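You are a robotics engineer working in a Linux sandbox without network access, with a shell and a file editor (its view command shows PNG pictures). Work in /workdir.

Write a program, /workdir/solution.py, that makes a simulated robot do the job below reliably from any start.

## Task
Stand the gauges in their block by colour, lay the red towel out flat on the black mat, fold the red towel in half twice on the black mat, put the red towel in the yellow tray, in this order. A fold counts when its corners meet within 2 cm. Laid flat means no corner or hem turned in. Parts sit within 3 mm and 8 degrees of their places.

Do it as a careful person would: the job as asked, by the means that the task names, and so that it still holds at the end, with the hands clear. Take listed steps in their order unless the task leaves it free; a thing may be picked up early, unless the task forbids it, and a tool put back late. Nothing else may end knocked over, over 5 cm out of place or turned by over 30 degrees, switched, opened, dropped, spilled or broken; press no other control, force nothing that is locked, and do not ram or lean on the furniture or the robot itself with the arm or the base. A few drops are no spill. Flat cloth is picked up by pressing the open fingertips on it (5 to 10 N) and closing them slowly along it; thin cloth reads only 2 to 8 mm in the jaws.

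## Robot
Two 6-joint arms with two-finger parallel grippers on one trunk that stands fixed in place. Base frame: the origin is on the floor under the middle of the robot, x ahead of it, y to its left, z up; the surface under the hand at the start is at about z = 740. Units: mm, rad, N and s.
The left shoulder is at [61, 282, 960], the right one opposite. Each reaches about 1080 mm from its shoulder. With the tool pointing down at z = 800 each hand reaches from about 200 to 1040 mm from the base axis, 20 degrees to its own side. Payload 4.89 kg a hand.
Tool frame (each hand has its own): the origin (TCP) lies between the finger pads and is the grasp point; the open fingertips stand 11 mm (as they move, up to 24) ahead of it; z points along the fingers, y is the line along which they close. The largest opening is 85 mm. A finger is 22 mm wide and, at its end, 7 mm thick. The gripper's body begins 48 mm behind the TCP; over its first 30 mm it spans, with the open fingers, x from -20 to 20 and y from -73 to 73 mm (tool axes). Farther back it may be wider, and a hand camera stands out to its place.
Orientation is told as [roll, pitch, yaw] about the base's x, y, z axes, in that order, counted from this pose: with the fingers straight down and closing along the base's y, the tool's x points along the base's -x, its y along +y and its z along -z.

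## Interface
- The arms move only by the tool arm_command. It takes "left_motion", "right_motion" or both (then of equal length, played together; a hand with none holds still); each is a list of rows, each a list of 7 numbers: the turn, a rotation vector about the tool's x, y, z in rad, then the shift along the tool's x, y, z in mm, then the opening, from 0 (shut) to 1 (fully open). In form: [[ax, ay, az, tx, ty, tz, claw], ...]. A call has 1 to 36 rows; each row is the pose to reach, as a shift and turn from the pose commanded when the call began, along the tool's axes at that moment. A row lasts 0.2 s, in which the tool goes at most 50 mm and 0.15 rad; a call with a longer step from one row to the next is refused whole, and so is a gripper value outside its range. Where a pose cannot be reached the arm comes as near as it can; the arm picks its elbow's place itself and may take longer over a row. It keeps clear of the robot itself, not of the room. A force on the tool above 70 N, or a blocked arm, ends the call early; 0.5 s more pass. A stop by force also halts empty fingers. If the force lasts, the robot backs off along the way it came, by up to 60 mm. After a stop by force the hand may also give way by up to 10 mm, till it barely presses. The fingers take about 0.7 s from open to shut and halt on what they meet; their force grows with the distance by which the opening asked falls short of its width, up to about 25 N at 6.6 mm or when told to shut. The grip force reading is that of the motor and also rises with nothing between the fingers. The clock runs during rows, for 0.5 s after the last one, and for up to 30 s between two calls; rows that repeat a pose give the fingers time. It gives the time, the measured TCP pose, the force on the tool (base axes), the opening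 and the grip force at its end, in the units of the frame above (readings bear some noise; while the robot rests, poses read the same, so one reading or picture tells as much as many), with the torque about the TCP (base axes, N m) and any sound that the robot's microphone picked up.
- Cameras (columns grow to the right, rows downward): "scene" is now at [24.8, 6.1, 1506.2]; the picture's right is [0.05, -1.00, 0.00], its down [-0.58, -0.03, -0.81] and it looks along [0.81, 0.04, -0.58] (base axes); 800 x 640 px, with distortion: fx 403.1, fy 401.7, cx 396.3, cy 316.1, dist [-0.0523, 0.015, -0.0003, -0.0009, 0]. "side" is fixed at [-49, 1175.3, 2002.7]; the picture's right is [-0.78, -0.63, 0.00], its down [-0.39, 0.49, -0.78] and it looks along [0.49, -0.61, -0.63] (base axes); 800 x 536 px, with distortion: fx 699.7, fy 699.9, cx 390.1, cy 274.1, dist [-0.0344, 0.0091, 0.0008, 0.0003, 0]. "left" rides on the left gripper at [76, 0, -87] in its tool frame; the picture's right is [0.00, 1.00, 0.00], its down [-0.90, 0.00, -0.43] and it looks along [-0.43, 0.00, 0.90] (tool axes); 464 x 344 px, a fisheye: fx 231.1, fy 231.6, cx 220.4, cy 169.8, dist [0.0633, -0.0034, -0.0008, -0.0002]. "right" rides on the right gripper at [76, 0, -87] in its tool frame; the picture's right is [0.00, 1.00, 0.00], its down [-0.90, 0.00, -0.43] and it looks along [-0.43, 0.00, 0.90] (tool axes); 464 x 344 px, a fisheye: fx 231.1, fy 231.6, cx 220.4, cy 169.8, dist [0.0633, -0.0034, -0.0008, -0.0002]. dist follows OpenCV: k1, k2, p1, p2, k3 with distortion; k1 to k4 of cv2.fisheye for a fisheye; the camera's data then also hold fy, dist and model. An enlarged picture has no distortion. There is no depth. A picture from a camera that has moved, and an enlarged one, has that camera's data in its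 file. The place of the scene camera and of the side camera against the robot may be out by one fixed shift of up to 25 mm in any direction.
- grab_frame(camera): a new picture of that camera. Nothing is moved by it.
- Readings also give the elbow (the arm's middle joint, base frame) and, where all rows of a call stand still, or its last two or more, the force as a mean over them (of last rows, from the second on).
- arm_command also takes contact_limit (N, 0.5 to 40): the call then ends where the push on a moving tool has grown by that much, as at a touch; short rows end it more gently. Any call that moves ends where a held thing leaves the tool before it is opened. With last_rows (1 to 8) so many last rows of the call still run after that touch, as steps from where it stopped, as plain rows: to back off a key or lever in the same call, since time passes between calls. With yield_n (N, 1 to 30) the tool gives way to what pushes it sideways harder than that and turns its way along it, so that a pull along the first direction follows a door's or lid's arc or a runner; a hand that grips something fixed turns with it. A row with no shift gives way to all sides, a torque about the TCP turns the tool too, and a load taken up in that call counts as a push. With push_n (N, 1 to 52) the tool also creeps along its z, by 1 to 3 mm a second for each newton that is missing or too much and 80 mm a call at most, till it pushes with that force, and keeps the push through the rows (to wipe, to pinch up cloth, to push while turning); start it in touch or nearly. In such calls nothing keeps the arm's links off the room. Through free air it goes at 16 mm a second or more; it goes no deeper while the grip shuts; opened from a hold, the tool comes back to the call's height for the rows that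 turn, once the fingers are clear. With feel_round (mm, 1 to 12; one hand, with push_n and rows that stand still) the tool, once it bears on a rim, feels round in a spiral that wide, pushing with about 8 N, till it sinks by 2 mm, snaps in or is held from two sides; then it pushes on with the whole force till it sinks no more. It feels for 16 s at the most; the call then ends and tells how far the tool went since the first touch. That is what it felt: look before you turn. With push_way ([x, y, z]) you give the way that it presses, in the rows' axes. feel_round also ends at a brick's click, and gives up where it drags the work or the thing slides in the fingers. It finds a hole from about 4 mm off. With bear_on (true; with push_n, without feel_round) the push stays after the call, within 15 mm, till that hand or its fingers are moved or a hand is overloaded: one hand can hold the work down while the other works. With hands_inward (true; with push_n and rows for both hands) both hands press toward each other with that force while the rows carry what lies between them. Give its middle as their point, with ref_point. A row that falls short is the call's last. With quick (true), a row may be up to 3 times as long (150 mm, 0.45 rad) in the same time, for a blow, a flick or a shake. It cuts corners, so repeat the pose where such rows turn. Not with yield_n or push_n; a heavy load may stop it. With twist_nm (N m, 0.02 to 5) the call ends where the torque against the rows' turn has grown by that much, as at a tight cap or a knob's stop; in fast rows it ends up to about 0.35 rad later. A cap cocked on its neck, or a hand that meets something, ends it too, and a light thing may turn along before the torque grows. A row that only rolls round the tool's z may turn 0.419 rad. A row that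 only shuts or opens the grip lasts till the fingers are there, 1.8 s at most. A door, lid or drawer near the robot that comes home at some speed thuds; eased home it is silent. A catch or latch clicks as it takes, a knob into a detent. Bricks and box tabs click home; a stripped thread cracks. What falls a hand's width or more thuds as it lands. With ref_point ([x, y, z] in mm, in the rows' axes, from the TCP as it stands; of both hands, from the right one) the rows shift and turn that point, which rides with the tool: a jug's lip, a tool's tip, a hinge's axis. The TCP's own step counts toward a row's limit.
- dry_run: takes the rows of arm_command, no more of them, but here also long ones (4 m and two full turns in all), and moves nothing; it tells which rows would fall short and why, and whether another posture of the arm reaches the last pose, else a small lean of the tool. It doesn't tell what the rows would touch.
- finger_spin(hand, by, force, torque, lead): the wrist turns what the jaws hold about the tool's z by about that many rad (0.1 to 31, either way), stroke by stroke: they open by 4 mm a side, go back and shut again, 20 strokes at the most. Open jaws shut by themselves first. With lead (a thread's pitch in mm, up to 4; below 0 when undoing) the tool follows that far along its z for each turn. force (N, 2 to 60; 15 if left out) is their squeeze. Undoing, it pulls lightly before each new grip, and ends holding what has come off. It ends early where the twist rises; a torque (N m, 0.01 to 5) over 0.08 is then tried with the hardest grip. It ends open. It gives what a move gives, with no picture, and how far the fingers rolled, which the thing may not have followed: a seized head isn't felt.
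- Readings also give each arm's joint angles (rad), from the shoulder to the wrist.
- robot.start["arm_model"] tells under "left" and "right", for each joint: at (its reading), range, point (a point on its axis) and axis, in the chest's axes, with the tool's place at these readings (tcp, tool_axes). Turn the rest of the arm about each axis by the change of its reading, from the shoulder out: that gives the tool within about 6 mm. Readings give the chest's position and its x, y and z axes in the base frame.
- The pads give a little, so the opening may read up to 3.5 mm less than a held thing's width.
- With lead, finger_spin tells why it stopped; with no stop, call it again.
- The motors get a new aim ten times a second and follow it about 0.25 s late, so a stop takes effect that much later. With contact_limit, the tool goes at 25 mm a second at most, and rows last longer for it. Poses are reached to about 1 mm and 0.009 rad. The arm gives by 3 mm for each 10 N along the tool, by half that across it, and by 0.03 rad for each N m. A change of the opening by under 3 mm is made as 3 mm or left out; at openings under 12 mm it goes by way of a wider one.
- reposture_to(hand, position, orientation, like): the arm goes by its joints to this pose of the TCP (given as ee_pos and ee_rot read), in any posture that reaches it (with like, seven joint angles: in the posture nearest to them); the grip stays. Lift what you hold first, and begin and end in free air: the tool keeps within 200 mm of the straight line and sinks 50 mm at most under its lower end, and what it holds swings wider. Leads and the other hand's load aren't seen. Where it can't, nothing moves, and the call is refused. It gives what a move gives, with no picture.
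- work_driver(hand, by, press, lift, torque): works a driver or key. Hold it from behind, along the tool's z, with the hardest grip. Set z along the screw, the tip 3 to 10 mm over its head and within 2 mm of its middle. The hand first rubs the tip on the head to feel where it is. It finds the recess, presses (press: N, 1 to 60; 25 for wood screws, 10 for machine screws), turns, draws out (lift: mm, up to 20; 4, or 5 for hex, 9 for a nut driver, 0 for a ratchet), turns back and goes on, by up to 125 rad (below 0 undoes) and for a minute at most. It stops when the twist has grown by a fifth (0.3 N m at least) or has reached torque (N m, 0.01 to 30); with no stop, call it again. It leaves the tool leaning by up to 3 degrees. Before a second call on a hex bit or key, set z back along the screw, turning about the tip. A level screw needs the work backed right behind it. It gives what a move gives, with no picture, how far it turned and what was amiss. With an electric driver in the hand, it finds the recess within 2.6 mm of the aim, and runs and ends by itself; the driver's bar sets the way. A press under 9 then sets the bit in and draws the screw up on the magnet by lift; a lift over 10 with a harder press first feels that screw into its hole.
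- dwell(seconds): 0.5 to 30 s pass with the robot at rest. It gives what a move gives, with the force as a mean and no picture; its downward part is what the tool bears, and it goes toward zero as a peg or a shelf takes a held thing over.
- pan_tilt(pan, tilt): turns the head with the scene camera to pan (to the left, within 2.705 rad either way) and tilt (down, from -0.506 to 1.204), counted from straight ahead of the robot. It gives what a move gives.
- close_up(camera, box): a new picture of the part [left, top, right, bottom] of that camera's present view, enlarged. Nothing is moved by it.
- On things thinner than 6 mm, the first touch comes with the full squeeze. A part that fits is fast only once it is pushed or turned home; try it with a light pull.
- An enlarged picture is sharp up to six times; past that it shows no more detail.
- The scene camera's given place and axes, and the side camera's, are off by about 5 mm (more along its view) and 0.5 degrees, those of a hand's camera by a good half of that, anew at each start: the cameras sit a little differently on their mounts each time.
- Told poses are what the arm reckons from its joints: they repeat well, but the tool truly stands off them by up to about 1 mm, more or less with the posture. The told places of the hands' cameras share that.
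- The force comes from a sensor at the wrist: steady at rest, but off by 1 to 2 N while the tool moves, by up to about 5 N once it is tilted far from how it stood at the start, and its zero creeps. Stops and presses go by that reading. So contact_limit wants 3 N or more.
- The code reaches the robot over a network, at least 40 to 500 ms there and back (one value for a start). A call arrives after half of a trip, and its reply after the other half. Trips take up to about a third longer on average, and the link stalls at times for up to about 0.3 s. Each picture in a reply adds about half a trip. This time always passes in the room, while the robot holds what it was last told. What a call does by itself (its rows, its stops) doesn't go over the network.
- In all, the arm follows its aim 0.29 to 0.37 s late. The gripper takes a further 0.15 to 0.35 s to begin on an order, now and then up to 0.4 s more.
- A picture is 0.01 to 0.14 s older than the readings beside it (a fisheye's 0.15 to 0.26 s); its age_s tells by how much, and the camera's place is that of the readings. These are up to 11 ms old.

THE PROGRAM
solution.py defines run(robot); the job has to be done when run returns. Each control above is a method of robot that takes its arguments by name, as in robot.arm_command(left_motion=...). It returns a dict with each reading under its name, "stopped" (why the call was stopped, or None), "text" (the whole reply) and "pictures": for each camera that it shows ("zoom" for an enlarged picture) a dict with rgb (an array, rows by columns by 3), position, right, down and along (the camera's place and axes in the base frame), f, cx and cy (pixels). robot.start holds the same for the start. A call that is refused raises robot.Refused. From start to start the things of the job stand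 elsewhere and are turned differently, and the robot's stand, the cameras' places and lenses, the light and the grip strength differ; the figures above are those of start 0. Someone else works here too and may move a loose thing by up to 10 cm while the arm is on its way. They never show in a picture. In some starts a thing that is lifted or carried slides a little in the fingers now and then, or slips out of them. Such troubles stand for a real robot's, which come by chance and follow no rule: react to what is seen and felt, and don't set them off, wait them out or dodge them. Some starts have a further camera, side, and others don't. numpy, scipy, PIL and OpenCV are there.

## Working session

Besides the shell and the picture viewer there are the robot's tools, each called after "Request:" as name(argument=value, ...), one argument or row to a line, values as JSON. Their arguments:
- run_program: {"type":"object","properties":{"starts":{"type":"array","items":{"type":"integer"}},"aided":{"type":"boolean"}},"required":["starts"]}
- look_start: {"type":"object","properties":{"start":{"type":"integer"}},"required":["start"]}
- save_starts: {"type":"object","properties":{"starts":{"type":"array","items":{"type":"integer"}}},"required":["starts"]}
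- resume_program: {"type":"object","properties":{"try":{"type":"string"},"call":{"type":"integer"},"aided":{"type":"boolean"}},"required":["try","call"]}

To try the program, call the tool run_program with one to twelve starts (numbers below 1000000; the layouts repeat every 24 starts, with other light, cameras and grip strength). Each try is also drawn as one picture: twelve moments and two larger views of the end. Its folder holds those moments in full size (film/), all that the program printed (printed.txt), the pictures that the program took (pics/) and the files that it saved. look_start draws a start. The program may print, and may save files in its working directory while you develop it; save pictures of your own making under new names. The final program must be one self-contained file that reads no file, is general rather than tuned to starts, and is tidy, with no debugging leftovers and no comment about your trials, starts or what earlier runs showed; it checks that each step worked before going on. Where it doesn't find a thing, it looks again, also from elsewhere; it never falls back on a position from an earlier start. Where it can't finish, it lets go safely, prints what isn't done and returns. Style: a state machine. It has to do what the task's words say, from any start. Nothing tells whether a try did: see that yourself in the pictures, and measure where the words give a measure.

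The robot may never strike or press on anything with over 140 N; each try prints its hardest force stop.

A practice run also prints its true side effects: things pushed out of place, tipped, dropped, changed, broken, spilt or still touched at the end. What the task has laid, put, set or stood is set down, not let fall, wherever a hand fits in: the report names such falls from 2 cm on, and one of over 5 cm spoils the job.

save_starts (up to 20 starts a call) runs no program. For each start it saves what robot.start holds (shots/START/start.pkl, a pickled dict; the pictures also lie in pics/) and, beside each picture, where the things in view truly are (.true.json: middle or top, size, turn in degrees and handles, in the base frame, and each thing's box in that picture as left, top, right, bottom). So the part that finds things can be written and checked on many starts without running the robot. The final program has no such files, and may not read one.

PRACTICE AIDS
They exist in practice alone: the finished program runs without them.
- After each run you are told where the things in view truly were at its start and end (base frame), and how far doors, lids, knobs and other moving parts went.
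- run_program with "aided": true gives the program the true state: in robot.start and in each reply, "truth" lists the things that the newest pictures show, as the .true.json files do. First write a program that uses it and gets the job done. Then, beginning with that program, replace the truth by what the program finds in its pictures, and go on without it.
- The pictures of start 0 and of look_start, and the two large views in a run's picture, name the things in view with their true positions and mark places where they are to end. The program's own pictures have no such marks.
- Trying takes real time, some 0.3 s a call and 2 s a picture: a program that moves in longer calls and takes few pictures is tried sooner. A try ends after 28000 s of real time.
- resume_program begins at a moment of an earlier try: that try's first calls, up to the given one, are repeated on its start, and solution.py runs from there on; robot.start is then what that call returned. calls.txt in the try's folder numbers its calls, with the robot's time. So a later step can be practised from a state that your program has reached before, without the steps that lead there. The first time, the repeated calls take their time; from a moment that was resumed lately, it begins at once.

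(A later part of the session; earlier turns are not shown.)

```bash
cd /workdir && cat src/10_base.py && cat dev/build.sh && cat src/dev_hook.py
```

```text
import numpy as np
import cv2
from scipy import ndimage, optimize
from scipy.spatial.transform import Rotation

TABLE = 740.0
HANDS = ("left", "right")
SIDE = {"left": 1.0, "right": -1.0}
UP = np.array([0.0, 0.0, 1.0])
TOOL_DOWN = np.diag([-1.0, 1.0, -1.0])
FULL_OPEN = 85.0
CAMERA = np.array([76.0, 0.0, -87.0])
CAMERA_AXES = np.array([[0.0, -0.902, -0.4317], [1.0, 0.0, 0.0], [0.0, -0.4317, 0.902]])
HOLD = (None, None, None)

# Hue, its spread, and the saturations between which a pixel begins to count.
HUES = {"red": (1, 8, 0.2, 0.55), "orange": (23, 4.5, 0.35, 0.68), "yellow": (48, 6, 0.25, 0.6),
        "green": (135, 20, 0.15, 0.45), "blue": (222, 14, 0.25, 0.52), "wood": (32.5, 5, 0.25, 0.42),
        "stand": (215, 35, 0.03, 0.08), "towel": (1, 12, 0.08, 0.42)}


class Failed(Exception):
    """A step that could not be brought to its end."""


# ---------------------------------------------------------------- geometry

def vec(*parts):
    return np.hstack(parts).astype(float)


def unit(v):
    v = np.asarray(v, float)
    return v / (np.linalg.norm(v, axis=-1, keepdims=True) + 1e-12)


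def norm(v):
    return np.linalg.norm(v, axis=-1)


def wrap(angle, period=2 * np.pi):
    return (angle + period / 2) % period - period / 2


def heading(v):
    return float(np.arctan2(v[1], v[0]))


def way(angle):
    return np.array([np.cos(angle), np.sin(angle), 0.0])


def turn(axis, angle):
    return Rotation.from_rotvec(np.asarray(axis, float) * angle).as_matrix()


def turn_between(a, b):
    return Rotation.from_matrix(a.T @ b).as_rotvec()


def tool(yaw=0.0, lean=0.0):
    """Tool axes: turned by yaw, the fingers leaning by lean towards the heading yaw."""
    return turn(UP, yaw) @ turn([0, 1, 0], -lean) @ TOOL_DOWN


def split(axes):
    """Tool axes as a yaw and a swing (a rotation vector) away from straight down."""
    pivot = np.cross(-UP, axes[:, 2])
    swing = unit(pivot) * np.arctan2(norm(pivot), -axes[2, 2])
    return heading(-(turn(swing, -1) @ axes)[:, 0]), swing


def tip_ahead(width):
    """How far the fingertips stand ahead of the TCP at this opening."""
    sine = -0.096 + width / 114.3
    return 11.0 + 57.15 * (np.sqrt(1 - sine ** 2) - 0.766)


def arm_posture(hand, place, axes):
    """The arm's heading, the reach that it has to spare (mm), and the places of its wrist joints."""
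    base = vec(60, 420 * SIDE[hand], 960)
    wrist = place - 242 * axes[:, 2]
    out = (wrist - base)[:2]
    bearing = heading(out) + np.arcsin(np.clip(134 * SIDE[hand] / norm(out), -1, 1))
    across = way(bearing + np.pi / 2)
    link = unit(np.cross(axes[:, 2], across))
    joint = wrist - 100 * link
    stretch = np.hypot((joint - base) @ way(bearing), joint[2] - base[2])
    roll = np.arctan2(link @ axes[:, 1], -link @ axes[:, 0])
    spare = min(816 - stretch, stretch - 200, (3.03 - abs(roll)) * 300, (0.92 - abs(axes[:, 2] @ across)) * 500)
    return bearing, spare, np.array([wrist, joint, joint + across * SIDE[hand] * 127])


def spare_reach(hand, place, axes):
    return arm_posture(hand, place, axes)[1]


def within_reach(hand, place, axes):
    """The place, drawn towards the shoulder as far as the arm's length demands."""
    inwards = unit(vec((60, 420 * SIDE[hand]) - place[:2], 0))
    for _ in range(40):
        if spare_reach(hand, place, axes) > 3 or spare_reach(hand, place + inwards, axes) <= spare_reach(hand, place, axes):
            break
        place = place + inwards * 4
    return place


def hand_points(width):
    """Points on the skin of the gripper and its camera, in the tool frame."""
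    tip, inner, points = tip_ahead(width), width / 2, []
    for back in (0, 5, 10, 15, 20, 26, 32, 38, 46, 54, 62):
        outer = np.interp(back, (0, 18, 38, 66), (inner + 7.5, inner + 9, inner + 16, 70))
        half = np.interp(back, (20, 38, 54), (11, 14, 20))
        for y in np.linspace(inner, outer, 2 + int((outer - inner) / 14)):
            points += [(x, y * s, tip - back) for x in np.linspace(-half, half, 5) for s in (1, -1)]
    points += [(x, y, z) for x in (-20, 0, 20) for y in np.linspace(-73, 73, 13) for z in (-48, -63, -78)]
    points += [way(a) * 43 + UP * z for a in np.arange(16) * np.pi / 8 for z in range(-80, -200, -20)]
    points += [CAMERA + (x, y, z) for x in (-36, -18, 0, 20) for y in (-20, 0, 20) for z in (-24, -8, 10)]
    return np.array(points, float)


# ---------------------------------------------------------------- cameras

class Picture:
    """A picture with its camera model."""

    def __init__(self, data):
        self.rgb = np.ascontiguousarray(data["rgb"])
        self.place = np.array(data["position"], float)
        axes = np.array([data["right"], data["down"], data["along"]], float).T
        u, _, vt = np.linalg.svd(axes)
        self.axes = u @ vt
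        self.focal = np.array([data["f"], data.get("fy", data["f"])], float)
        self.centre = np.array([data["cx"], data["cy"]], float)
        self.model = data.get("model") if data.get("dist") is not None else None
        self.dist = np.array(data["dist"], float) if self.model else None
        self.size = np.array(self.rgb.shape[1::-1])
        self.told = (self.place, self.axes)
        self.white = np.full(3, 140.0)
        self.maps = {}

    def mount(self, offset):
        """Correct the told pose by a shift and a turn in the camera's own axes."""
        place, axes = self.told
        self.place = place + axes @ offset[:3]
        self.axes = axes @ Rotation.from_rotvec(offset[3:]).as_matrix()
        return self

    def pixel(self, points):
        x, y, z = np.moveaxis((np.asarray(points, float) - self.place) @ self.axes, -1, 0)
        if self.model == "fisheye":
            r = np.hypot(x, y) + 1e-9
            t = np.arctan2(r, z)
            scale = t * np.polyval(vec(self.dist[::-1], 1), t * t) / r
            u, v = x * scale, y * scale
        else:
            z = np.maximum(z, 1e-3)
            u, v = x / z, y / z
            if self.model:
                k1, k2, p1, p2, k3 = self.dist
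                r2 = u * u + v * v
                s = 1 + r2 * (k1 + r2 * (k2 + r2 * k3))
                u, v = (u * s + 2 * p1 * u * v + p2 * (r2 + 2 * u * u),
                        v * s + p1 * (r2 + 2 * v * v) + 2 * p2 * u * v)
        return np.stack([u, v], -1) * self.focal + self.centre

    def ray(self, pixels):
        pixels = np.asarray(pixels, float)
        flat = (pixels.reshape(-1, 2) - self.centre) / self.focal
        if self.model == "fisheye":
            bent = norm(flat) + 1e-9
            t = bent.copy()
            for _ in range(12):
                t = bent / np.polyval(vec(self.dist[::-1], 1), t * t)
            rays = np.c_[flat * (np.sin(t) / bent)[:, None], np.cos(t)]
        else:
            if self.model:
                flat = cv2.undistortPoints(flat[:, None], np.eye(3), self.dist)[:, 0]
            rays = unit(np.c_[flat, np.ones(len(flat))])
        return (rays @ self.axes.T).reshape(pixels.shape[:-1] + (3,))

    def on_level(self, pixels, z):
        rays = self.ray(pixels)
        return self.place + rays * ((z - self.place[2]) / np.minimum(rays[..., 2:], -1e-3))

    def shows(self, points, margin=0):
        at = self.pixel(points)
        return np.all((at >= margin) & (at <= self.size - 1 - margin), axis=-1)

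    def read(self, image, points, outside=0.0):
        """The values of an image of this picture's size at points of the room."""
        at = self.pixel(points).astype(np.float32)
        flat = at.reshape(-1, 2)
        padded = np.pad(flat, ((0, -len(flat) % 256), (0, 0))).reshape(-1, 256, 2)
        values = cv2.remap(image, padded, None, cv2.INTER_LINEAR,
                           borderMode=cv2.BORDER_CONSTANT, borderValue=[outside] * 4)
        return values.reshape((-1,) + image.shape[2:])[:len(flat)].reshape(at.shape[:-1] + image.shape[2:])

    def likeness(self, name):
        """For each pixel, from 0 to 1, how well it fits a named colour."""
        if "hsv" not in self.maps:
            balanced = cv2.GaussianBlur((self.rgb / self.white).astype(np.float32), (0, 0), 0.8)
            self.maps["hsv"] = cv2.split(cv2.cvtColor(balanced, cv2.COLOR_RGB2HSV))
        if name not in self.maps:
            hue, saturation, value = self.maps["hsv"]
            if name == "black":
                fit = ramp(np.log(value + 0.02), np.log(0.8), np.log(0.28)) * ramp(saturation, 0.5, 0.3)
            elif name == "mat":
                fit = ramp(value, 0.75, 0.6) * ramp(saturation, 0.4, 0.25)
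            else:
                middle, spread, pale, full = HUES[name]
                fit = (ramp(abs(wrap(hue - middle, 360)), 1.7 * spread, spread)
                       * ramp(saturation, pale, full) * ramp(value, 0.1, 0.2))
                if name == "stand":
                    fit = fit * ramp(value, 0.65, 0.8) * ramp(saturation, 0.35, 0.25)
            self.maps[name] = fit.astype(np.float32)
        return self.maps[name]


def ramp(x, zero, one):
    return np.clip((x - zero) / (one - zero), 0, 1)


def level_grid(low, high, step, z):
    """Points on a level; rows run along x and columns along y."""
    x, y = np.meshgrid(np.arange(low[0], high[0], step), np.arange(low[1], high[1], step), indexing="ij")
    return np.stack([x, y, np.full_like(x, z, dtype=float)], -1)


def find_edges(view, image, points, normals, reach):
    """How far along each normal the image falls off most steeply, and by how much."""
    steps = np.linspace(-reach, reach, 33)
    profiles = view.read(image, points[:, None] + normals[:, None] * steps[:, None], np.nan)
    fall = np.nan_to_num(-ndimage.gaussian_filter1d(profiles, 1.3, axis=1, order=1, mode="nearest"))
    best = np.clip((fall * (1 - 0.6 * (steps / reach) ** 2)).argmax(1), 1, 31)
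    before, peak, after = (fall[np.arange(len(best)), best + k] for k in (-1, 0, 1))
    between = np.clip(0.5 * (after - before) / np.maximum(2 * peak - before - after, 1e-6), -1, 1)
    strength = np.clip(peak * max(3.3, 16.0 / reach), 0, 1)
    return steps[best] + between * reach / 16, strength


def solve_robustly(slopes, misses, weights, scale, damping):
    """Least squares in which misses far beyond scale count for little."""
    change, trust = np.zeros(slopes.shape[1]), weights
    for _ in range(5):
        change = np.linalg.solve(slopes.T @ (slopes * trust[:, None]) + np.diag(damping),
                                 slopes.T @ (trust * misses))
        trust = weights / (1 + ((misses - slopes @ change) / scale) ** 2) ** 2
    return change, trust


# ---------------------------------------------------------------- the robot

class Rig:
    """The robot, moved by poses in the base frame."""

    def __init__(self, robot):
        self.robot = robot
        self.now = dict(robot.start)
        self.views = {name: Picture(data) for name, data in robot.start["pictures"].items()}
        self.seat = {name: np.zeros(6) for name in self.views}
        self.white = {name: np.full(3, 140.0) for name in self.views}
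        self.aim = {h: self.measured(h) for h in HANDS}
        self.opening = {h: min(FULL_OPEN, self.width(h)) for h in HANDS}

    def call(self, control, **arguments):
        reply = getattr(self.robot, control)(**arguments)
        self.now.update({k: v for k, v in reply.items() if k != "pictures"})
        return reply

    def measured(self, hand):
        axes = Rotation.from_euler("xyz", self.now[hand + "_ee_rot"]).as_matrix() @ TOOL_DOWN
        return np.array(self.now[hand + "_ee_pos"], float), axes

    def width(self, hand):
        return float(self.now[hand + "_grip_width"])

    def force(self, hand):
        return np.array(self.now[hand + "_wrist_force"], float)

    def joints(self, hand):
        return np.array(self.now[hand + "_joint angles"], float)

    def rows(self, paths, step, settle=0):
        """Cut paths of (place, axes, opening) into poses a row apart, in step for both hands."""
        last = {h: (*self.aim[h], self.opening[h]) for h in paths}
        poses = {h: [] for h in paths}
        for i in range(max(len(path) for path in paths.values())):
            goal, turns, count = {}, {}, 1
            for h, path in paths.items():
                given = path[min(i, len(path) - 1)]
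                place, axes, opening = (old if new is None else new for old, new in zip(last[h], given))
                goal[h] = (place if given[0] is None else within_reach(h, place, axes), axes, opening)
                turns[h] = []
                for place, axes, _ in (last[h], goal[h]):
                    yaw, swing = split(axes)
                    bearing = arm_posture(h, place, axes)[0]
                    turns[h].append(vec(bearing + wrap(yaw - bearing), swing))
                change = turns[h][1] - turns[h][0]
                count = max(count, norm(goal[h][0] - last[h][0]) / step,
                            (abs(change[0]) + norm(change[1:])) / 0.145)
            count = int(np.ceil(count - 1e-6))
            for h in paths:
                (p0, _, w0), (p1, _, w1), (t0, t1) = last[h], goal[h], turns[h]
                for share in np.arange(1, count + 1) / count:
                    t = t0 + (t1 - t0) * share
                    poses[h].append((p0 + (p1 - p0) * share, turn(t[1:], 1) @ tool(t[0]),
                                     w0 + (w1 - w0) * share))
            last = goal
        return {h: p + p[-1:] * settle for h, p in poses.items()}

    def play(self, poses, **options):
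        """Send poses as rows; stop at the first call that ends early."""
        total = len(next(iter(poses.values())))
        for first in range(0, total, 36):
            motions = {}
            for h, track in poses.items():
                place, axes = self.aim[h]
                motions[h + "_motion"] = [
                    vec(turn_between(axes, a), axes.T @ (p - place),
                        np.clip(w / FULL_OPEN, 0, 1)).tolist()
                    for p, a, w in track[first:first + 36]]
            reply = self.call("arm_command", **motions, **options)
            for h, track in poses.items():
                place, axes, self.opening[h] = track[first:first + 36][-1]
                got, got_axes = self.measured(h)
                strayed = norm(got - place) > 2.5 or norm(turn_between(axes, got_axes)) > 0.02
                self.aim[h] = (got, got_axes) if strayed or reply["stopped"] else (place, axes)
            if reply["stopped"]:
                break
        return reply

    def move(self, paths, step=48.0, settle=0, **options):
        return self.play(self.rows(paths, step, settle), **options)

    def go(self, hand, place=None, axes=None, opening=None, **options):
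        return self.move({hand: [(place, axes, opening)]}, **options)

    def trim(self, hand, place, axes):
        """Come to a pose as exactly as the readings tell."""
        self.go(hand, place, axes, step=15, settle=2)
        if norm(self.measured(hand)[0] - place) > 0.4:
            self.aim[hand] = self.measured(hand)
            self.go(hand, place, axes, step=15, settle=2)

    def travel(self, hand, place, axes, opening=None, height=890.0, settle=1):
        """Go to a pose by way of a safe height."""
        here = self.aim[hand][0]
        path = []
        if here[2] < height - 1:
            path += [(vec(here[:2], height), None, None)] * 2
        path.append((vec(place[:2], max(place[2], height)), axes, opening))
        if place[2] < height - 1:
            path += [HOLD, HOLD, (place, axes, opening)]
        return self.move({hand: path}, settle=settle)

    def squeeze(self, hand, opening, rows=5):
        return self.move({hand: [(None, None, opening)]}, settle=rows)

    def develop(self, camera, data):
        view = Picture(data).mount(self.seat[camera])
        view.white = self.white[camera]
        return view

    def look(self, camera):
        self.views[camera] = self.develop(camera, self.call("grab_frame", camera=camera)["pictures"][camera])
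        return self.views[camera]

    def zoom(self, camera, points, margin=4):
        """An enlarged picture of these points of the room."""
        lens = self.views[camera]
        if camera in HANDS:
            place, axes = self.measured(camera)
            lens.told = (place + axes @ CAMERA, axes @ CAMERA_AXES)
            lens.mount(self.seat[camera])
        at = lens.pixel(points)
        low = np.clip(at.min(0) - margin, 0, lens.size - 41)
        high = np.clip(at.max(0) + margin, low + 40, lens.size - 1)
        box = [int(b) for b in vec(low, high)]
        return self.develop(camera, self.call("close_up", camera=camera, box=box)["pictures"]["zoom"])

    def balance(self, camera, view, low, high):
        """Take the bare table top in this picture as grey."""
        grid = level_grid(low, high, 6, TABLE).reshape(-1, 3)
        colours = view.read(view.rgb, grid[view.shows(grid)]).astype(float)
        colours = colours[colours.min(1) > 0.72 * colours.max(1)]
        if len(colours) > 50:
            bright = colours.sum(1)
            self.white[camera] = np.median(colours[bright > 0.75 * np.percentile(bright, 85)], axis=0)
        view.white, view.maps = self.white[camera], {}


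def viewpoint(target, distance, yaw=0.0, slant=0.0):
    """The tool pose from which its camera sees the target, clear of the fingers, at this slant."""
    axes = tool(yaw, slant - 0.2)
    sight = turn(UP, yaw) @ vec(np.sin(slant), 0, -np.cos(slant))
    return target - sight * distance - axes @ CAMERA, axes


def box_around(centre, half):
    return np.array([centre + np.array([x, y, z]) * half for x in (-1, 1) for y in (-1, 1) for z in (-1, 1)])
#!/bin/bash
# usage: build.sh main-file(s)
cd /workdir; cat src/[1-6]*.py "$@" src/dev_hook.py > solution.py; python3 -m py_compile solution.py && echo built


# ---- development only
import time as _time, pickle as _pickle, traceback as _tb, os as _os
_REC = []
_T0 = _time.time()
def log(*a):
    with open('log.txt', 'a') as f:
        f.write(f"[{_REC[-1]['n'] if _REC else 0} t={_REC[-1]['reply'].get('clock') if _REC else 0} w={_time.time()-_T0:.0f}] " + ' '.join(np.array2string(x, precision=2, suppress_small=True, separator=',').replace('\n', '') if isinstance(x, np.ndarray) else (f'{x:.2f}' if isinstance(x, float) else str(x)) for x in a) + '\n')
def truth(rig, name=None):
    for r in reversed(_REC):
        t = r['reply'].get('truth') or []
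        t = t.get('things', []) if isinstance(t, dict) else t
        for x in t:
            if x['name'] == name: return x
class _Spy:
    def __init__(s, robot):
        s._r = robot; s.start = robot.start; s.Refused = robot.Refused; s._keep('start', {}, robot.start)
    def _keep(s, name, args, reply):
        r = {k: v for k, v in reply.items() if k != 'pictures'}
        r['pictures'] = {c: {k: (cv2.imencode('.png', v)[1] if k == 'rgb' and _KEEP else None if k == 'rgb' else v) for k, v in p.items()} for c, p in reply.get('pictures', {}).items()}
        _REC.append(dict(n=len(_REC), name=name, args=args, reply=r, wall=_time.time() - _T0))
    def __getattr__(s, name):
        def f(**a):
            r = getattr(s._r, name)(**a); s._keep(name, a, r); return r
        return f
_KEEP = False
_run = run
def run(robot):
    try:
        _run(_Spy(robot))
    except Exception:
        log(_tb.format_exc()); print(_tb.format_exc()[-600:])
    finally:
        _pickle.dump(_REC, open('rec.pkl', 'wb'))
def describe(rig, g, colour=None):
    t = truth(rig, (colour or (g.colour if g else '')) + ' pin gauge')
    out = [] if g is None else [g.centre, 'tilt', float(np.degrees(g.tilt)), 'head', float(np.degrees(heading(g.axis))), 'score', float(g.score)]
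    if t: out += ['| true', (g.centre - g.axis * 10 - t['centre']) if g else np.array(t['centre']), t['tilt']]
    return out or [None]
def tnote():
    t = truth(None, 'red towel')
    return f"| {np.array(t['own_corners']).astype(int).tolist()} {t['lies_open']}".replace(', ', ',') if t else ''
```

```bash
cd /workdir && cat src/xlib.py && cat src/x18.py
```

```text
def begin(robot):
    st=dict(robot.start); st['pictures']={c:robot.grab_frame(camera=c)['pictures'][c] for c in ('left','right')}
    robot.call=None; robot.pan_tilt(pan=0.0,tilt=0.66); st['pictures']['scene']=robot.grab_frame(camera='scene')['pictures']['scene']
    robot.start=st; rig=Rig(robot); w=TowelWork(rig); w.mat=np.array(truth(rig,'black mat')['top'],float)
    return rig,w
def own(): return np.array(truth(None,'red towel')['own_corners'],float)
def tipshot(rig,h):
    p,a=rig.measured(h); return rig.zoom(h,box_around(p+a[:,2]*22,np.array([34,34,20])))
def pinch_both(w,grips,opening,force=7,rows=8):
    rig=w.rig; poses={}
    for h,(spot,line) in grips.items():
        bearing=heading(spot-(60,420*SIDE[h],0)); pref=-SIDE[h]*np.pi/2 if abs(line[0])>0.7 else bearing
        w.yaw[h]=pref+wrap(heading(line)+np.pi/2-pref,np.pi)
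        poses[h]=fingertips_at(h,spot,w.yaw[h],opening,level=True)
    rig.move({h:[(vec(rig.aim[h][0][:2],max(rig.aim[h][0][2],860)),None,None),(vec(p[:2],860),a,opening),HOLD,(p+UP*3,a,None)] for h,(p,a) in poses.items()},settle=2)
    closing=[(None,None,opening*s) for s in vec(1,1,1,1,1,1,1,np.linspace(1,0,rows+1)[1:],0,0,0)]
    r=rig.move({h:closing for h in grips},push_n=force)
    log('closed',[(rig.width(h),rig.force(h),w.tips(h)) for h in grips],r['stopped'])
    for h in grips: rig.aim[h]=(rig.measured(h)[0],poses[h][1])
    rig.move({h:[(rig.aim[h][0]+UP*15,None,None)] for h in grips},step=10,settle=1)
    log('pinched',[rig.width(h) for h in grips],tnote())
def snap(w,z=760,half=(200,220,30)): w.rig.zoom('scene',box_around(vec(w.mat[0]-30,w.mat[1],z),np.array(half)))
def frame():
    C=own(); C[:,2]=MAT_TOP; o=np.argsort(C[:,0]); near=sorted(C[o[:2]],key=lambda c:-c[1]); far=sorted(C[o[2:]],key=lambda c:-c[1]); return near,far

def rub(w,strokes,force=5,opening=0.,step=6):
    rig=w.rig; paths={}; ups={}
    for h,(a,b) in strokes.items():
        w.yaw[h]=heading(a-(60,420*SIDE[h],0))
        far=max((a,b),key=lambda p:norm(p[:2]-(60,420*SIDE[h])))
        p,ax=fingertips_at(h,far,w.yaw[h],opening,True); paths[h]=(p+a-far,p+b-far,ax)
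    rig.move({h:[(vec(rig.aim[h][0][:2],max(rig.aim[h][0][2],860)),None,None),(vec(a[:2],860),ax,opening),HOLD,(a+UP*4,None,None)] for h,(a,b,ax) in paths.items()},settle=2)
    r=rig.move({h:[HOLD]*6+[(b+UP*4,None,None)] for h,(a,b,ax) in paths.items()},step=step,settle=2,push_n=force)
    log('rubbed',[(rig.force(h),w.tips(h).round()) for h in strokes],r['stopped'],tnote())
    for h in strokes: rig.aim[h]=(rig.measured(h)[0],paths[h][2])
    rig.move({h:[(rig.aim[h][0]+UP*15,None,None),(rig.aim[h][0]+UP*110,None,None)] for h in strokes},step=30,settle=1)
    log('lifted',tnote())
def scoop(w,h,edge,out,op=42.,tilt=0.11,pref=None,shots=False,gap=5,force=7):
    rig=w.rig; pref=-SIDE[h]*np.pi/2 if pref is None else pref
    yaw=pref+wrap(heading(out)+np.pi/2-pref,np.pi); w.yaw[h]=yaw
    ax=turn(np.cross(UP,out),tilt)@tool(yaw); side=np.sign(ax[:,1]@out)
    outer=vec((edge+out*gap)[:2],MAT_TOP); p=outer-ax[:,2]*tip_ahead(op)-ax[:,1]*side*op/2
    rig.travel(h,p+UP*3,ax,op,height=860,settle=2); p=rig.aim[h][0]
    rig.move({h:[HOLD]*8},push_n=force,bear_on=True); rig.aim[h]=(rig.measured(h)[0],ax); p=rig.aim[h][0]; log('pressed',p[2]+ax[2,2]*tip_ahead(op),rig.force(h),np.array(rig.now[h+'_moment']))
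    r=rig.move({h:[(p-out*(op/2)*(1-s),None,op*s) for s in vec(np.linspace(1,0.6,7)[1:],.6)]},push_n=force,bear_on=True); rig.aim[h]=(rig.measured(h)[0],ax); p=rig.aim[h][0]
    if shots: tipshot(rig,h)
    r=rig.move({h:[(p-out*(op/2)*(.6-s),None,op*s) for s in vec(np.linspace(.6,0,9)[1:],0,0,0)]},push_n=force); rig.aim[h]=(rig.measured(h)[0],ax)
    rig.go(h,rig.aim[h][0]+UP*12,step=10,settle=2); log('scooped',rig.width(h),r['stopped'],tnote())
    if shots: tipshot(rig,h)
def shift_all(w,hands,course,step=25,settle=2):
    rig=w.rig; base={h:rig.aim[h][0].copy() for h in hands}
    r=rig.move({h:[(base[h]+vec(*d),None,None) for d in course] for h in hands},step,settle)
    log('moved',[(norm(rig.measured(h)[0]-base[h]-course[-1]).round(),rig.width(h)) for h in hands],r['stopped'],tnote())
def tipose(spot,yaw,lean):
    ax=tool(yaw,lean); return spot-ax[:,2]*24,ax
def fold1(w):
    rig=w.rig; y=w.mat[1]
    near,far=frame(); mids=[(n+f)/2 for n,f in zip(near,far)]; hem=unit(mids[0]-mids[1]); body=np.cross(hem,UP)
    pinch_both(w,{h:(m-hem*SIDE[h]*22,body) for h,m in zip(HANDS,mids)},56)
    span=norm(w.tips('left')-w.tips('right'))-1; c0=(w.tips('left')+w.tips('right'))/2; a0=heading(hem); s=1 if y>=0 else -1
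    a1=np.pi/2-s*1.22; u=way(a1); n=np.cross(UP,u)*1.0; n*=np.sign(n[1]*s); c=vec(822,y-s*20,0)
    def pose(c,a,z): return {h:fingertips_at(h,vec((c+way(a)*SIDE[h]*span/2)[:2],z),a-np.pi/2-SIDE[h]*np.pi/2) for h in HANDS}
    keys=[pose(c0,a0,850),pose(c0,a0,925)]+[pose(c0+(c-n*100-c0)*t,a0+(a1-a0)*t,925) for t in np.linspace(0,1,13)[1:]]*1
    keys+=[keys[-1]]*3+[pose(c+n*d,a1,z) for d,z in ((-100,880),(-40,820),(25,772),(60,760))]
    rig.move({h:[(*k[h],None) for k in keys] for h in HANDS},step=25,settle=2); log('laid',[norm(rig.measured(h)[0]-keys[-1][h][0]).round() for h in HANDS],tnote())
    w.drop_corners(); w.park(*HANDS); snap(w); log('fold1',tnote())
def fold2(w,lift=110,reach=84,height=22,lean=0.65,rel=10):
    rig=w.rig; y=w.mat[1]
    C=own(); a=C[np.argsort(C[:,0])]; nr,fr=a[:2].mean(0),a[2:].mean(0); u=unit(vec((fr-nr)[:2],0)); m=vec(((nr+fr)/2)[:2],MAT_TOP)
    n=np.cross(UP,u); n*=np.sign(n@(np.array(truth(None,'red towel')['centre'])-m)); A='left' if n[1]>0 else 'right'; B='right' if A=='left' else 'left'
    o=m+n*(163-16); pinch_both(w,{A:(o+UP*3,u)},64)
    ya=heading(-n); yb=heading(n)
    rig.go(A,*tipose(o+UP*lift,ya,0.15),step=20,settle=2)
    p,ax=tipose(o-n*reach+UP*height,yb,lean)
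    rig.travel(B,p-ax[:,2]*100,ax,85.,height=900,settle=2); rig.zoom(B,box_around(p,np.array([90,90,60]))); snap(w,790,(120,160,70))
    rig.go(B,p,step=15,settle=2); tipshot(rig,B); log('at roll',norm(rig.measured(B)[0]-p),tnote())
    rig.move({B:[(None,None,x) for x in (70,55,40,25,10,0)]},settle=4); tipshot(rig,B); log('clamped',rig.width(B),rig.width(A),tnote())
    r=np.hypot(reach,lift-height); e0=np.arctan2(lift-height,reach); keys=[]
    for t in np.linspace(0,1,7)[1:]:
        z=lift+(185-lift)*t; e=e0*(1-t); top=o+UP*z
        keys.append({A:tipose(top,ya,0.15),B:tipose(top-(r-8*t)*(n*np.cos(e)+UP*np.sin(e)),yb,lean+(0.15-lean)*t)})
    rig.move({h:[(*k[h],None) for k in keys] for h in HANDS},step=20,settle=2); snap(w,850,(100,130,110))
    rig.go(B,rig.aim[B][0]-n*35,step=3,contact_limit=3); rig.go(B,rig.aim[B][0]+n*3,settle=2); log('taut',norm(w.tips(A)-w.tips(B)),rig.width(A),rig.width(B),tnote()); snap(w,850,(100,130,110))
    shift_all(w,HANDS,[u*d+UP*z for d,z in ((60,0),(55,-45),(0,-105),(-65,-153),(-100,rel-185))])
    rig.move({h:[(None,None,70.)] for h in HANDS},settle=6); shift_all(w,HANDS,[(0,0,80)]); w.park(*HANDS); snap(w,750,(150,150,10)); log('fold2',tnote())
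def run(robot):
    rig,w=begin(robot); w.park(*HANDS); fold1(w); fold2(w)
    w.watch('left',vec(truth(None,'red towel')['centre'][:2],MAT_TOP),np.array([110,110]),300)
```

```bash
cd /workdir && cat src/40_towel_vision.py src/50_towel_work.py src/x6.py
```

```text
# ---------------------------------------------------------------- seeing the towel

MAT_TOP = TABLE + 2.0


class Outline:
    """The towel's silhouette on the table as a closed line of points 1 mm apart, anticlockwise."""

    def __init__(self, view, low, high, z=MAT_TOP + 1):
        self.view, self.low, self.z = view, np.array(low, float), z
        grid = level_grid(low, high, 1.0, z)
        red = (view.read(view.likeness("towel"), grid) > 0.5).astype(np.uint8)
        red = cv2.morphologyEx(red, cv2.MORPH_CLOSE, np.ones((3, 3), np.uint8))
        lines = cv2.findContours(red, cv2.RETR_EXTERNAL, cv2.CHAIN_APPROX_NONE)[0]
        line = max(lines, key=cv2.contourArea, default=None)
        self.area = 0.0 if line is None else cv2.contourArea(line)
        if self.area < 3000:
            raise Retry("the towel is not in sight")
        self.mask = cv2.drawContours(np.zeros_like(red), [line], -1, 1, -1)
        points = ndimage.gaussian_filter1d(line[:, 0, ::-1] + self.low, 1.2, axis=0, mode="wrap")
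        if cv2.contourArea(points.astype(np.float32), True) < 0:
            points = points[::-1]
        run = vec(0, np.cumsum(norm(np.diff(points, axis=0))))
        marks = np.arange(0, run[-1], 1.0)
        self.points = np.c_[np.interp(marks, run, points[:, 0]), np.interp(marks, run, points[:, 1]),
                            np.full(len(marks), z)]
        self.middle = grid[self.mask > 0].mean(0)

    def at(self, index):
        return self.points[np.asarray(index, int) % len(self.points)]

    def line(self, first, last):
        """A straight line through a stretch: a point, its direction from first to last, and the worst miss."""
        points = self.at(np.linspace(first, last, 24))
        centre = points.mean(0)
        along = np.linalg.svd(points - centre)[2][0]
        along = along * np.sign(along @ (points[-1] - points[0]))
        return centre, along, norm(np.cross(points - centre, along)).max()

    def straight_run(self, index, sense, tolerance=3.5):
        """How far the line runs straight from a point."""
        length = 20
        while length < 450 and self.line(index + sense * 6, index + sense * (length + 10))[2] < tolerance:
            length += 10
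        return length

    def corners(self):
        """The places where the line turns outwards, the sharpest first."""
        index = np.arange(len(self.points))
        before, after = self.points - self.at(index - 22), self.at(index + 22) - self.points
        bend = np.arctan2(np.cross(before, after)[:, 2], np.sum(before * after, 1))
        peaks = index[(bend > 0.6) & (bend == ndimage.maximum_filter1d(bend, 31, mode="wrap"))]
        return [Corner(self, i) for i in sorted(peaks, key=lambda i: -bend[i])]


class Corner:
    """A corner of the silhouette, with the directions of its two sides."""

    def __init__(self, outline, index):
        self.index = index
        fits = [outline.line(index + sense * 7, index + sense * 42) for sense in (1, -1)]
        (p, a, _), (q, b, _) = fits
        self.sides = np.array([a, b])
        self.angle = float(np.arccos(np.clip(a @ b, -1, 1)))
        self.inward = unit(a + b)
        meet = p + a * np.cross(q - p, b)[2] / max(np.cross(a, b)[2], 0.2)
        self.blunt = norm(meet - outline.at(index))
        self.place = meet if self.blunt < 6 else outline.at(index)
        self.runs = [outline.straight_run(index, sense) for sense in (1, -1)]
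        self.flaw = abs(self.angle - np.pi / 2) / 0.25 + max(f[2] for f in fits) / 3 + self.blunt / 7


# ---------------------------------------------------------------- working with the towel

MAT_HALF = 220.0
TOWEL_SIDE = 330.0
AHEAD = way(0.0)
LEFT = way(np.pi / 2)


def fingertips_at(hand, spot, yaw, opening=0.0, level=False, least=0.0):
    """The most upright pose that reaches a spot with the fingertips; level keeps both tips equally high."""
    outwards = unit(vec(spot[:2] - (60, 420 * SIDE[hand]), 0))
    towards = way(yaw) * np.sign(way(yaw) @ outwards) if level else outwards
    for lean in np.arange(least, 1.3, 0.04):
        axes = turn(np.cross(towards, UP), lean) @ tool(yaw)
        place = spot - axes[:, 2] * tip_ahead(opening) + UP * 11 * abs(axes[2, 0])
        if spare_reach(hand, place, axes) > 10:
            return place, axes
    raise Retry("a part of the towel is out of reach")


class TowelWork:
    """Spreads the towel on the mat, folds it twice and lays it in the tray."""

    def __init__(self, rig):
        self.rig = rig
        self.mat = None
        self.yaw = dict.fromkeys(HANDS, 0.0)

    # -- looking

    def park(self, *hands):
        rig = self.rig
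        paths = {}
        for hand in hands:
            place = vec(560, self.mat[1] + SIDE[hand] * 480, 960)
            here = rig.aim[hand][0]
            if norm(here - place) > 10:
                paths[hand] = [(vec(here[:2], max(here[2], 900)), None, None), (place, tool(), None)]
        if paths:
            rig.move(paths)

    def watch(self, hand, centre, half, distance):
        """The towel's outline as a hand's camera sees it from above."""
        yaw = 0.5 * heading(centre - (60, 420 * SIDE[hand], 0))
        for slant in np.arange(0.05, 0.9, 0.05):
            place, axes = viewpoint(centre, distance, yaw, slant)
            if spare_reach(hand, place, axes) > 8:
                break
        self.rig.travel(hand, place, axes, FULL_OPEN, settle=2)
        view = self.rig.zoom(hand, box_around(centre, vec(half, 0)))
        high = np.minimum(centre[:2] + half + 40, (1100, self.mat[1] + 250))
        outline = Outline(view, np.maximum(centre[:2] - half - 40, (540, -900)), high)
        log('outline', round(outline.area / TOWEL_SIDE ** 2, 3), [(c.place[:2].round().tolist(), round(float(c.flaw), 1), c.runs) for c in outline.corners()][:6], tnote())
        return outline

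    def watch_mat(self):
        self.park("right")
        return self.watch("left", self.mat - AHEAD * 30, np.array([205, 225]), 450)

    # -- handling

    def holds(self, hand):
        return self.rig.width(hand) > 0.5

    def move_tips(self, routes, step=30.0, settle=0, **options):
        """Move the closed fingertips of each hand through spots, at the yaw that is set for it."""
        paths = {hand: [(*fingertips_at(hand, spot, self.yaw[hand]), None) for spot in spots]
                 for hand, spots in routes.items()}
        reply = self.rig.move(paths, step, settle, **options)
        if not all(self.holds(hand) for hand in routes):
            raise Retry("the towel has slipped from the fingers")
        return reply

    def tips(self, hand):
        place, axes = self.rig.measured(hand)
        return place + axes[:, 2] * tip_ahead(0) - UP * 11 * abs(axes[2, 0])

    def pinch(self, hand, spot, line, opening, swing=0.0):
        """Press the open fingertips on the cloth and close them along a line; swing is the turn to follow."""
        rig = self.rig
        bearing = heading(spot - (60, 420 * SIDE[hand], 0))
        yaw = bearing - swing / 2 + wrap(heading(line) + np.pi / 2 - bearing + swing / 2, np.pi)
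        place, axes = fingertips_at(hand, spot, yaw, opening, level=True)
        rig.travel(hand, place + UP * 12, axes, opening, height=850.0)
        rig.go(hand, place - UP * 6, step=5, contact_limit=3.5)
        closing = [(None, None, opening * share) for share in vec(1, 1, np.linspace(1, 0, 9)[1:], 0, 0, 0)]
        rig.move({hand: closing}, push_n=7, push_way=(axes.T @ -UP).tolist())
        rig.aim[hand] = (rig.measured(hand)[0], axes)
        rig.go(hand, rig.aim[hand][0] + UP * 15, step=10, settle=1)
        self.yaw[hand] = yaw
        log('pinch', hand, spot, 'open', opening, 'lean', norm(split(axes)[1]), 'w', rig.width(hand), tnote())
        return self.holds(hand)

    def pinch_corner(self, hand, corner, swing=0.0, sizes=((20, 36),)):
        for inset, opening in sizes:
            if self.pinch(hand, corner.place + corner.inward * inset, corner.inward, opening, swing):
                return inset + opening / 2
        raise Retry("the fingers did not catch the towel's corner")

    def let_go(self, outwards):
        """Open the fingers just above the table and draw them off the cloth, each hand its own way."""
        rig = self.rig
        rig.move({hand: [(*fingertips_at(hand, vec(self.tips(hand)[:2], MAT_TOP + 6), self.yaw[hand]), None)]
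                  for hand in outwards}, step=20)
        rig.move({hand: [(None, None, 40.0)] + [HOLD] * 4 + [(rig.aim[hand][0] + out * 30, None, None),
                                                             (rig.aim[hand][0] + out * 40 + UP * 60, None, None)]
                  for hand, out in outwards.items()}, step=12)

    def trail(self, outline):
        """Hang the towel from its best corner and draw it over the mat, so that its far corner trails."""
        corner = min(outline.corners(), key=lambda c: c.flaw)
        self.park("left")
        self.pinch_corner("right", corner)
        y = self.mat[1]
        self.yaw["right"] = 0.0
        self.move_tips({"right": [vec(self.tips("right")[:2], 1180), vec(720, y + 110, 1180)]}, 40, 3)
        self.move_tips({"right": [vec(730, y + 20, 1055), vec(740, y - 130, 895), vec(750, y - 320, 770)]}, 25, 2)
        return corner.flaw < 1.5

    def take_far_hem(self):
        """With the left hand, pinch a hem some way from the trailing corner."""
        held = self.tips("right")
        outline = self.watch("left", vec(held[:2] + (0, 290), MAT_TOP), np.array([170, 190]), 400)
        reach = norm(outline.points - held)
        tail, options = reach.argmax(), []
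        for sense in (1, -1):
            steps = np.arange(50, 150, 5)
            index = tail + sense * steps
            along = unit(outline.at(index + 15) - outline.at(index - 15))
            crossing = norm(np.cross(along, unit(outline.at(index) - held)))
            good = np.cumprod(crossing > 0.45).sum()
            k = max(good - 4, 0)
            options.append((good + crossing[k], outline.at(index[k]), np.cross(UP, along[k])))
        _, point, inward = max(options, key=lambda o: o[0])
        if not self.pinch("left", point + inward * 17, inward, 40):
            raise Retry("the fingers did not catch the towel's hem")
        return norm(point - held) - 25

    def sweep(self, span, centre, course, step=25.0):
        """Carry the held edge, span wide, along a course of (x, z)."""
        self.move_tips({hand: [vec(x, centre + SIDE[hand] * span / 2, z) for x, z in course] for hand in HANDS},
                       step, 2)

    def raise_edge(self, span, centre, x, z, turns=(0.0, 0.0)):
        """Lift both hands and bring them side by side."""
        self.move_tips({hand: [vec(self.tips(hand)[:2], 880)] for hand in HANDS})
        for hand, angle in zip(HANDS, turns):
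            self.yaw[hand] += angle
        self.sweep(span, centre, [(x, z)], 35)

    def open_out(self):
        """From one corner in the right hand, get the next corner into the left."""
        span, centre = self.take_far_hem(), self.mat[1] - 90
        self.raise_edge(span, centre, 640, 1060)
        self.sweep(span, centre, [(640, 1020), (760, 920), (900, 810), (950, 775)])
        self.let_go({"left": LEFT})
        held = self.tips("right")
        outline = self.watch("left", vec(780, centre + 20, MAT_TOP), np.array([170, 190]), 400)
        corner = min(outline.corners(), key=lambda c: c.flaw + abs(norm(c.place - held) - TOWEL_SIDE + 25) / 25)
        self.pinch_corner("left", corner)
        self.raise_edge(220, self.mat[1], 640, 1095)
        span = self.stretch(220, self.mat[1], 640, 1095)
        self.sweep(span, self.mat[1], [(615, 1095), (625, 1040), (740, 945), (880, 820), (960, 765), (975, 755)])
        self.let_go({hand: AHEAD for hand in HANDS})

    def stretch(self, span, centre, x, z):
        """Draw the hands apart until the held edge is taut; returns how far apart they are."""
        self.move_tips({hand: [vec(x, centre + SIDE[hand] * 165, z)] for hand in HANDS}, 3, contact_limit=3)
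        span = self.tips("left")[1] - self.tips("right")[1]
        log('stretched', span, self.rig.force('left'), self.rig.force('right'), self.rig.width('left'), self.rig.width('right'), tnote())
        return span - 5

    def best_hem(self, outline):
        """Two corners with a hem between them, as (left, right), or None."""
        corners, pairs = outline.corners(), []
        for a in corners:
            for b in corners:
                length = norm(b.place - a.place)
                along = (b.place - a.place) / max(length, 1)
                if length > 200:
                    flaw = (max(a.flaw, b.flaw) + abs(length - TOWEL_SIDE + 5) / 30
                            + (norm(a.sides[0] - along) + norm(b.sides[1] + along)) / 0.7)
                    pairs.append((flaw, sorted((a, b), key=lambda c: -c.place[1])))
        flaw, pair = min(pairs, key=lambda p: p[0], default=(9, None))
        log('best hem', float(flaw))
        return pair if flaw < 2.6 else None

    def take_hem(self, pair, hems, body, skew=1.17, opening=36.0):
        """Pinch both corners of a hem, for laying it so that the towel lies towards body.

        Returns the turns that the hands have to make, and each grip's offset from its corner by then.
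        """
        turns, offsets = [], []
        along = (opening / 2 + 3) * np.array([np.sin(skew), np.cos(skew)])
        along += 12 * np.cos(2 * skew) * np.array([np.cos(skew), -np.sin(skew)])
        for hand, corner, other, goal in zip(HANDS, pair, pair[::-1], hems):
            old = np.array(sorted(corner.sides, key=lambda s: -s @ (other.place - corner.place)))
            new = np.array([goal, body])
            line, across = np.array([np.sin(skew), np.cos(skew)]), np.array([np.cos(skew), -np.sin(skew)])
            turns.append(wrap(heading(across @ new) - heading(across @ old)))
            if not self.pinch(hand, corner.place + along @ old, line @ old, opening, turns[-1]):
                raise Retry("the fingers did not catch the towel's corner")
            offsets.append((along + line * (opening / 2 - 3)) @ new)
        return turns, offsets

    def drop_corners(self):
        """Open both hands wide just above the cloth, and raise them."""
        rig = self.rig
        rig.move({hand: [(None, None, FULL_OPEN)] for hand in HANDS}, settle=6)
        log('opened', tnote())
        rig.move({hand: [(rig.aim[hand][0] + UP * 70, None, None)] for hand in HANDS}, step=20)

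    def lay_out(self, pair, skew):
        """Hang the towel from a hem and draw it onto the mat towards the robot."""
        rig, y = self.rig, self.mat[1]
        self.park("left")
        turns, offsets = self.take_hem(pair, (-LEFT, LEFT), AHEAD, skew)
        span = TOWEL_SIDE - norm(offsets[0] - offsets[1]) - 6
        self.raise_edge(span, y, 900, 1095, turns)
        log('hanging', span, rig.force('left'), rig.force('right'), tnote())
        rig.zoom('scene', box_around(vec(900, y, 930), np.array([0, 220, 200])))
        near = self.mat[0] - MAT_HALF + 25 + offsets[0][0]
        self.sweep(span, y, [(1020, 1095), (1010, 1040), (900, 945), (770, 825), (near + 30, 772), (near, 760)])
        log('laid', tnote())
        rig.zoom('scene', box_around(vec(720, y, 750), np.array([100, 200, 20])))
        self.drop_corners()

    def fold_towards_robot(self, outline, skew):
        rig = self.rig
        corners = sorted(outline.corners()[:4], key=lambda c: c.place[0])
        near, far = (sorted(pair, key=lambda c: -c.place[1]) for pair in (corners[:2], corners[2:]))
        hem = unit(near[1].place - near[0].place)
        self.park("left")
        turns, offsets = self.take_hem(far, (hem, -hem), np.cross(UP, hem), skew)
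        starts = [self.tips(hand) for hand in HANDS]
        ends = [corner.place + offset for corner, offset in zip(near, offsets)]
        paths = {hand: [] for hand in HANDS}
        for share in np.linspace(0, 1, 13)[1:]:
            for hand, start, end, angle in zip(HANDS, starts, ends, turns):
                spot = start + (end - start) * (1 - np.cos(share * np.pi)) / 2
                spot[1] = start[1] + (end[1] - start[1]) * min(1, 3 * share)
                spot[2] = MAT_TOP + 18 + 0.34 * norm(end - start) * np.sin(share * np.pi)
                paths[hand].append((*fingertips_at(hand, spot, self.yaw[hand] + angle * share), None))
        rig.move({h: p[:6] for h, p in paths.items()}, step=20)
        rig.zoom('scene', box_around(vec(800, self.mat[1], 780), np.array([160, 200, 50])))
        rig.move({h: p[6:] for h, p in paths.items()}, step=20, settle=2)
        log('folded', rig.width('left'), rig.width('right'), tnote())
        rig.zoom('scene', box_around(vec(720, self.mat[1], 750), np.array([100, 200, 20])))
        self.drop_corners()
def run(robot):
    rig=Rig(robot); w=TowelWork(rig); w.mat=np.array(truth(rig,'black mat')['top'],float); my=w.mat[1]
    key=int(sum(truth(rig,'red pin gauge')['centre']))
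    w.park(*HANDS); rig.call('pan_tilt',pan=0.0,tilt=0.66); rig.look('scene')
    for h in HANDS: rig.balance(h,rig.views[h],(600,-700),(1050,700))
    def anywhere():
        w.park('left'); c=np.array(truth(rig,'red towel')['centre']); return w.watch('right',vec(c[:2],MAT_TOP),np.array([190,220]),420)
    o=anywhere(); n=0
    for i in range(8):
        try:
            pair=w.best_hem(o)
            if pair:
                size=[(8,24),(12,32),(20,36)][(key+n)%3]; style=(key//3+n)%3; n+=1
                log('VARIANT',size,style); w.lay_out(pair,size,style); o=w.watch_mat()
                if n==3: break
            elif w.trail(o): w.open_out(); o=w.watch_mat()
            else: w.let_go({'right':-LEFT}); o=anywhere()
        except Retry as e:
            log('RETRY',e)
            held={h:-AHEAD for h in HANDS if w.holds(h) and rig.width(h)<12}
            if held: w.let_go(held)
            o=anywhere()
```

```bash
cd /workdir && ls; ls tries 2>/dev/null | tail -30; cat dev/strip.py dev/lg.sh dev/calls.py dev/recs.py dev/tl.sh
```

```text
__pycache__
dev
pics
runs
shots
solution.py
src
start0
"""strip.py out cols size run[:first[:last]] ... : zoom pictures labelled with the call number"""
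import sys,cv2,numpy as np; sys.path.insert(0,'/workdir/dev'); import recs
out,cols,size=sys.argv[1],int(sys.argv[2]),int(sys.argv[3]); tiles=[]
for a in sys.argv[4:]:
    p=a.split(':'); R=recs.load(p[0]); lo=int(p[1]) if len(p)>1 and p[1] else 1; hi=int(p[2]) if len(p)>2 else 10**6; row=[]
    for r in R[lo:hi+1]:
        z=r['reply']['pictures'].get('zoom')
        if z and 'file' in z:
            im=cv2.imread(z['file']); h,w=im.shape[:2]; im=im[:,(w-h)//2:(w+h)//2]
            if r['args']['camera']!='scene': im=im[::-1,::-1]
            im=cv2.resize(im,(size,size),interpolation=cv2.INTER_AREA)
            cv2.putText(im,f"{p[0].split('start')[1]}:{r['n']}{r['args']['camera'][0]}",(2,14),0,0.5,(0,0,0),3); cv2.putText(im,f"{p[0].split('start')[1]}:{r['n']}{r['args']['camera'][0]}",(2,14),0,0.5,(0,255,255),1); row.append(im)
    tiles+=row
tiles+=[np.zeros_like(tiles[0])]*(-len(tiles)%cols)
cv2.imwrite(out,np.vstack([np.hstack(tiles[i:i+cols]) for i in range(0,len(tiles),cols)]))
#!/bin/bash
sed -E 's/array//g; s/ t=[^]]*\]/]/; s/([0-9])\.[0-9]{3,}/\1/g; s/ +/ /g' /workdir/runs/$1/log.txt | cut -c1-${2:-220}
import sys; sys.path.insert(0,'/workdir/dev'); import recs, numpy as np
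R=recs.load(sys.argv[1])
for r in R[int(sys.argv[2]):int(sys.argv[3])+1]:
    p=r['reply']; t=recs.things(r).get('red towel'); a=r['args']
    if r['name']!='arm_command': print(r['n'],r['name']); continue
    o=f"{r['n']} "+' '.join(f"{k[:4]}={len(v) if 'motion' in k else v}" for k,v in a.items() if k!='push_way')
    for h in ('left','right'):
        if h+'_motion' in a: o+=f" {h[0].upper()}{[round(v) for v in p[h+'_ee_pos']]} w{p[h+'_grip_width']} F{[round(v) for v in p[h+'_wrist_force']]}"
    if t and len(sys.argv)>4: o+=' '+str(np.array(t['own_corners']).astype(int).tolist())
    extra=[l for l in p['text'].split('\n') if not any(l.startswith(k) for k in ('clock','left_','right_','chest','head','left joints','right joints','truth'))]
    print(o.replace(', ',','),' | '.join(extra)[:330])
import pickle,glob,sys,cv2,numpy as np
def load(run):
    R=pickle.load(open(f'/workdir/runs/{run}/rec.pkl','rb'))
    files=sorted((f for f in glob.glob(f'/workdir/runs/{run}/pics/*.png') if '/000_' not in f),key=lambda f:int(f.split('/')[-1].split('_')[0])); i=len(files)-sum(len(r['reply']['pictures']) for r in R[1:])
    for r in R:
        for c,p in r['reply']['pictures'].items():
            if r['name']=='start': p['file']=f'/workdir/runs/{run}/pics/000_{c}.png'
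            elif i<len(files): p['file']=files[i]; i+=1
    return R
def pic(r,Picture,c=None):
    p=dict(r['reply']['pictures'][c] if c else next(iter(r['reply']['pictures'].values())))
    p['rgb']=cv2.imread(p['file'])[...,::-1].copy() if p.get('rgb') is None else cv2.imdecode(p['rgb'],1)
    return Picture(p)
def things(r):
    t=r['reply'].get('truth') or []
    t=t.get('things',[]) if isinstance(t,dict) else t
    return {x['name']:x for x in t}
#!/bin/bash
# brief towel log
for d in "$@"; do echo "== $d"; grep -vE "outline" runs/$d/log.txt | sed -E 's/^\[([0-9]+) [^]]*\]/\1/; s/\| \[\[.*\]\]//; s/ +/ /g; s/\.[0-9]*,/,/g; s/,743\. \]/]/; s/the fingers did not catch the towel.s/NOCATCH/; s/the towel has slipped from the fingers/SLIP/' | cut -c1-90 | tr '\n' ';'; echo; done
```

```bash
cd /workdir && ls runs | tail -30 | tr '\n' ' '; dev/lg.sh 022_start14; python3 dev/strip.py dev/v.png 4 380 022_start14
```

```text
007_start0 007_start10 007_start12 007_start14 007_start2 007_start7 007_start8 007_start9 008_start12 009_start0 009_start1 009_start13 009_start14 009_start2 009_start3 009_start5 009_start8 010_start14 011_start14 012_start14 013_start14 014_start14 015_start14 016_start14 017_start14 018_start14 019_start14 020_start14 021_start14 022_start14 [6] closed [(2.5, ([1.2, 0.5, 7.5]), ([801.4 , 56.5 , 743])), (2.5, ([-1.8, 0.3, 5.9]), ([ 814, -219, 743]))] None
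[7] pinched [2.5, 2.5] | [[941,84,749],[657,79,743],[670,-248,744],[958,-236,743]] 0.91
[9] laid [np.float64(1.0), np.float64(0.0)] | [[698,80,754],[695,76,750],[1003,-30,743],[1000,-27,744]] 0.48
[10] opened | [[698,79,754],[696,76,750],[1003,-30,743],[1000,-27,744]] 0.51
[13] fold1 | [[698,79,754],[696,76,750],[1003,-30,743],[1000,-27,744]] 0.51
[15] closed [(6.7, ([ 0.2, -0.2, 7.1]), ([ 801, -114, 744]))] None
[16] pinched [5.9] | [[698,64,750],[693,67,752],[995,-46,743],[986,-46,745]] 0.48
[22] at roll 0.89 | [[729,25,750],[718,29,752],[955,-76,743],[941,-73,745]] 0.32
[24] clamped 4.50 5.90 | [[767,19,752],[751,26,752],[951,-74,743],[935,-69,745]] 0.29
[28] taut 122.38 5.90 4.50 | [[842,49,845],[846,54,827],[856,17,784],[859,20,812]] 0.1
[30] moved [(np.float64(2.0), 4.5), (np.float64(1.0), 5.9)] None | [[833,54,743],[849,54,743],[854,20,743],[852,28,745]] 0.23
[32] moved [(np.float64(1.0), 70.8), (np.float64(1.0), 70.0)] None | [[833,55,743],[849,54,743],[854,20,743],[853,28,743]] 0.28
[34] fold2 | [[833,55,743],[849,54,743],[854,20,743],[853,28,743]] 0.28
[36] outline 0.28 [([829.0, -135.0], 0.8, [140, 70]), ([678.0, -78.0], 1.8, [110, 100]), ([710.0, 84.0], 2.0, [100, 130]), ([847.0, 63.0], 2.5, [130, 70]), ([860.0, 0.0], 5.0, [70, 140])] | [[833,55,743],[849,54,743],[85
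```

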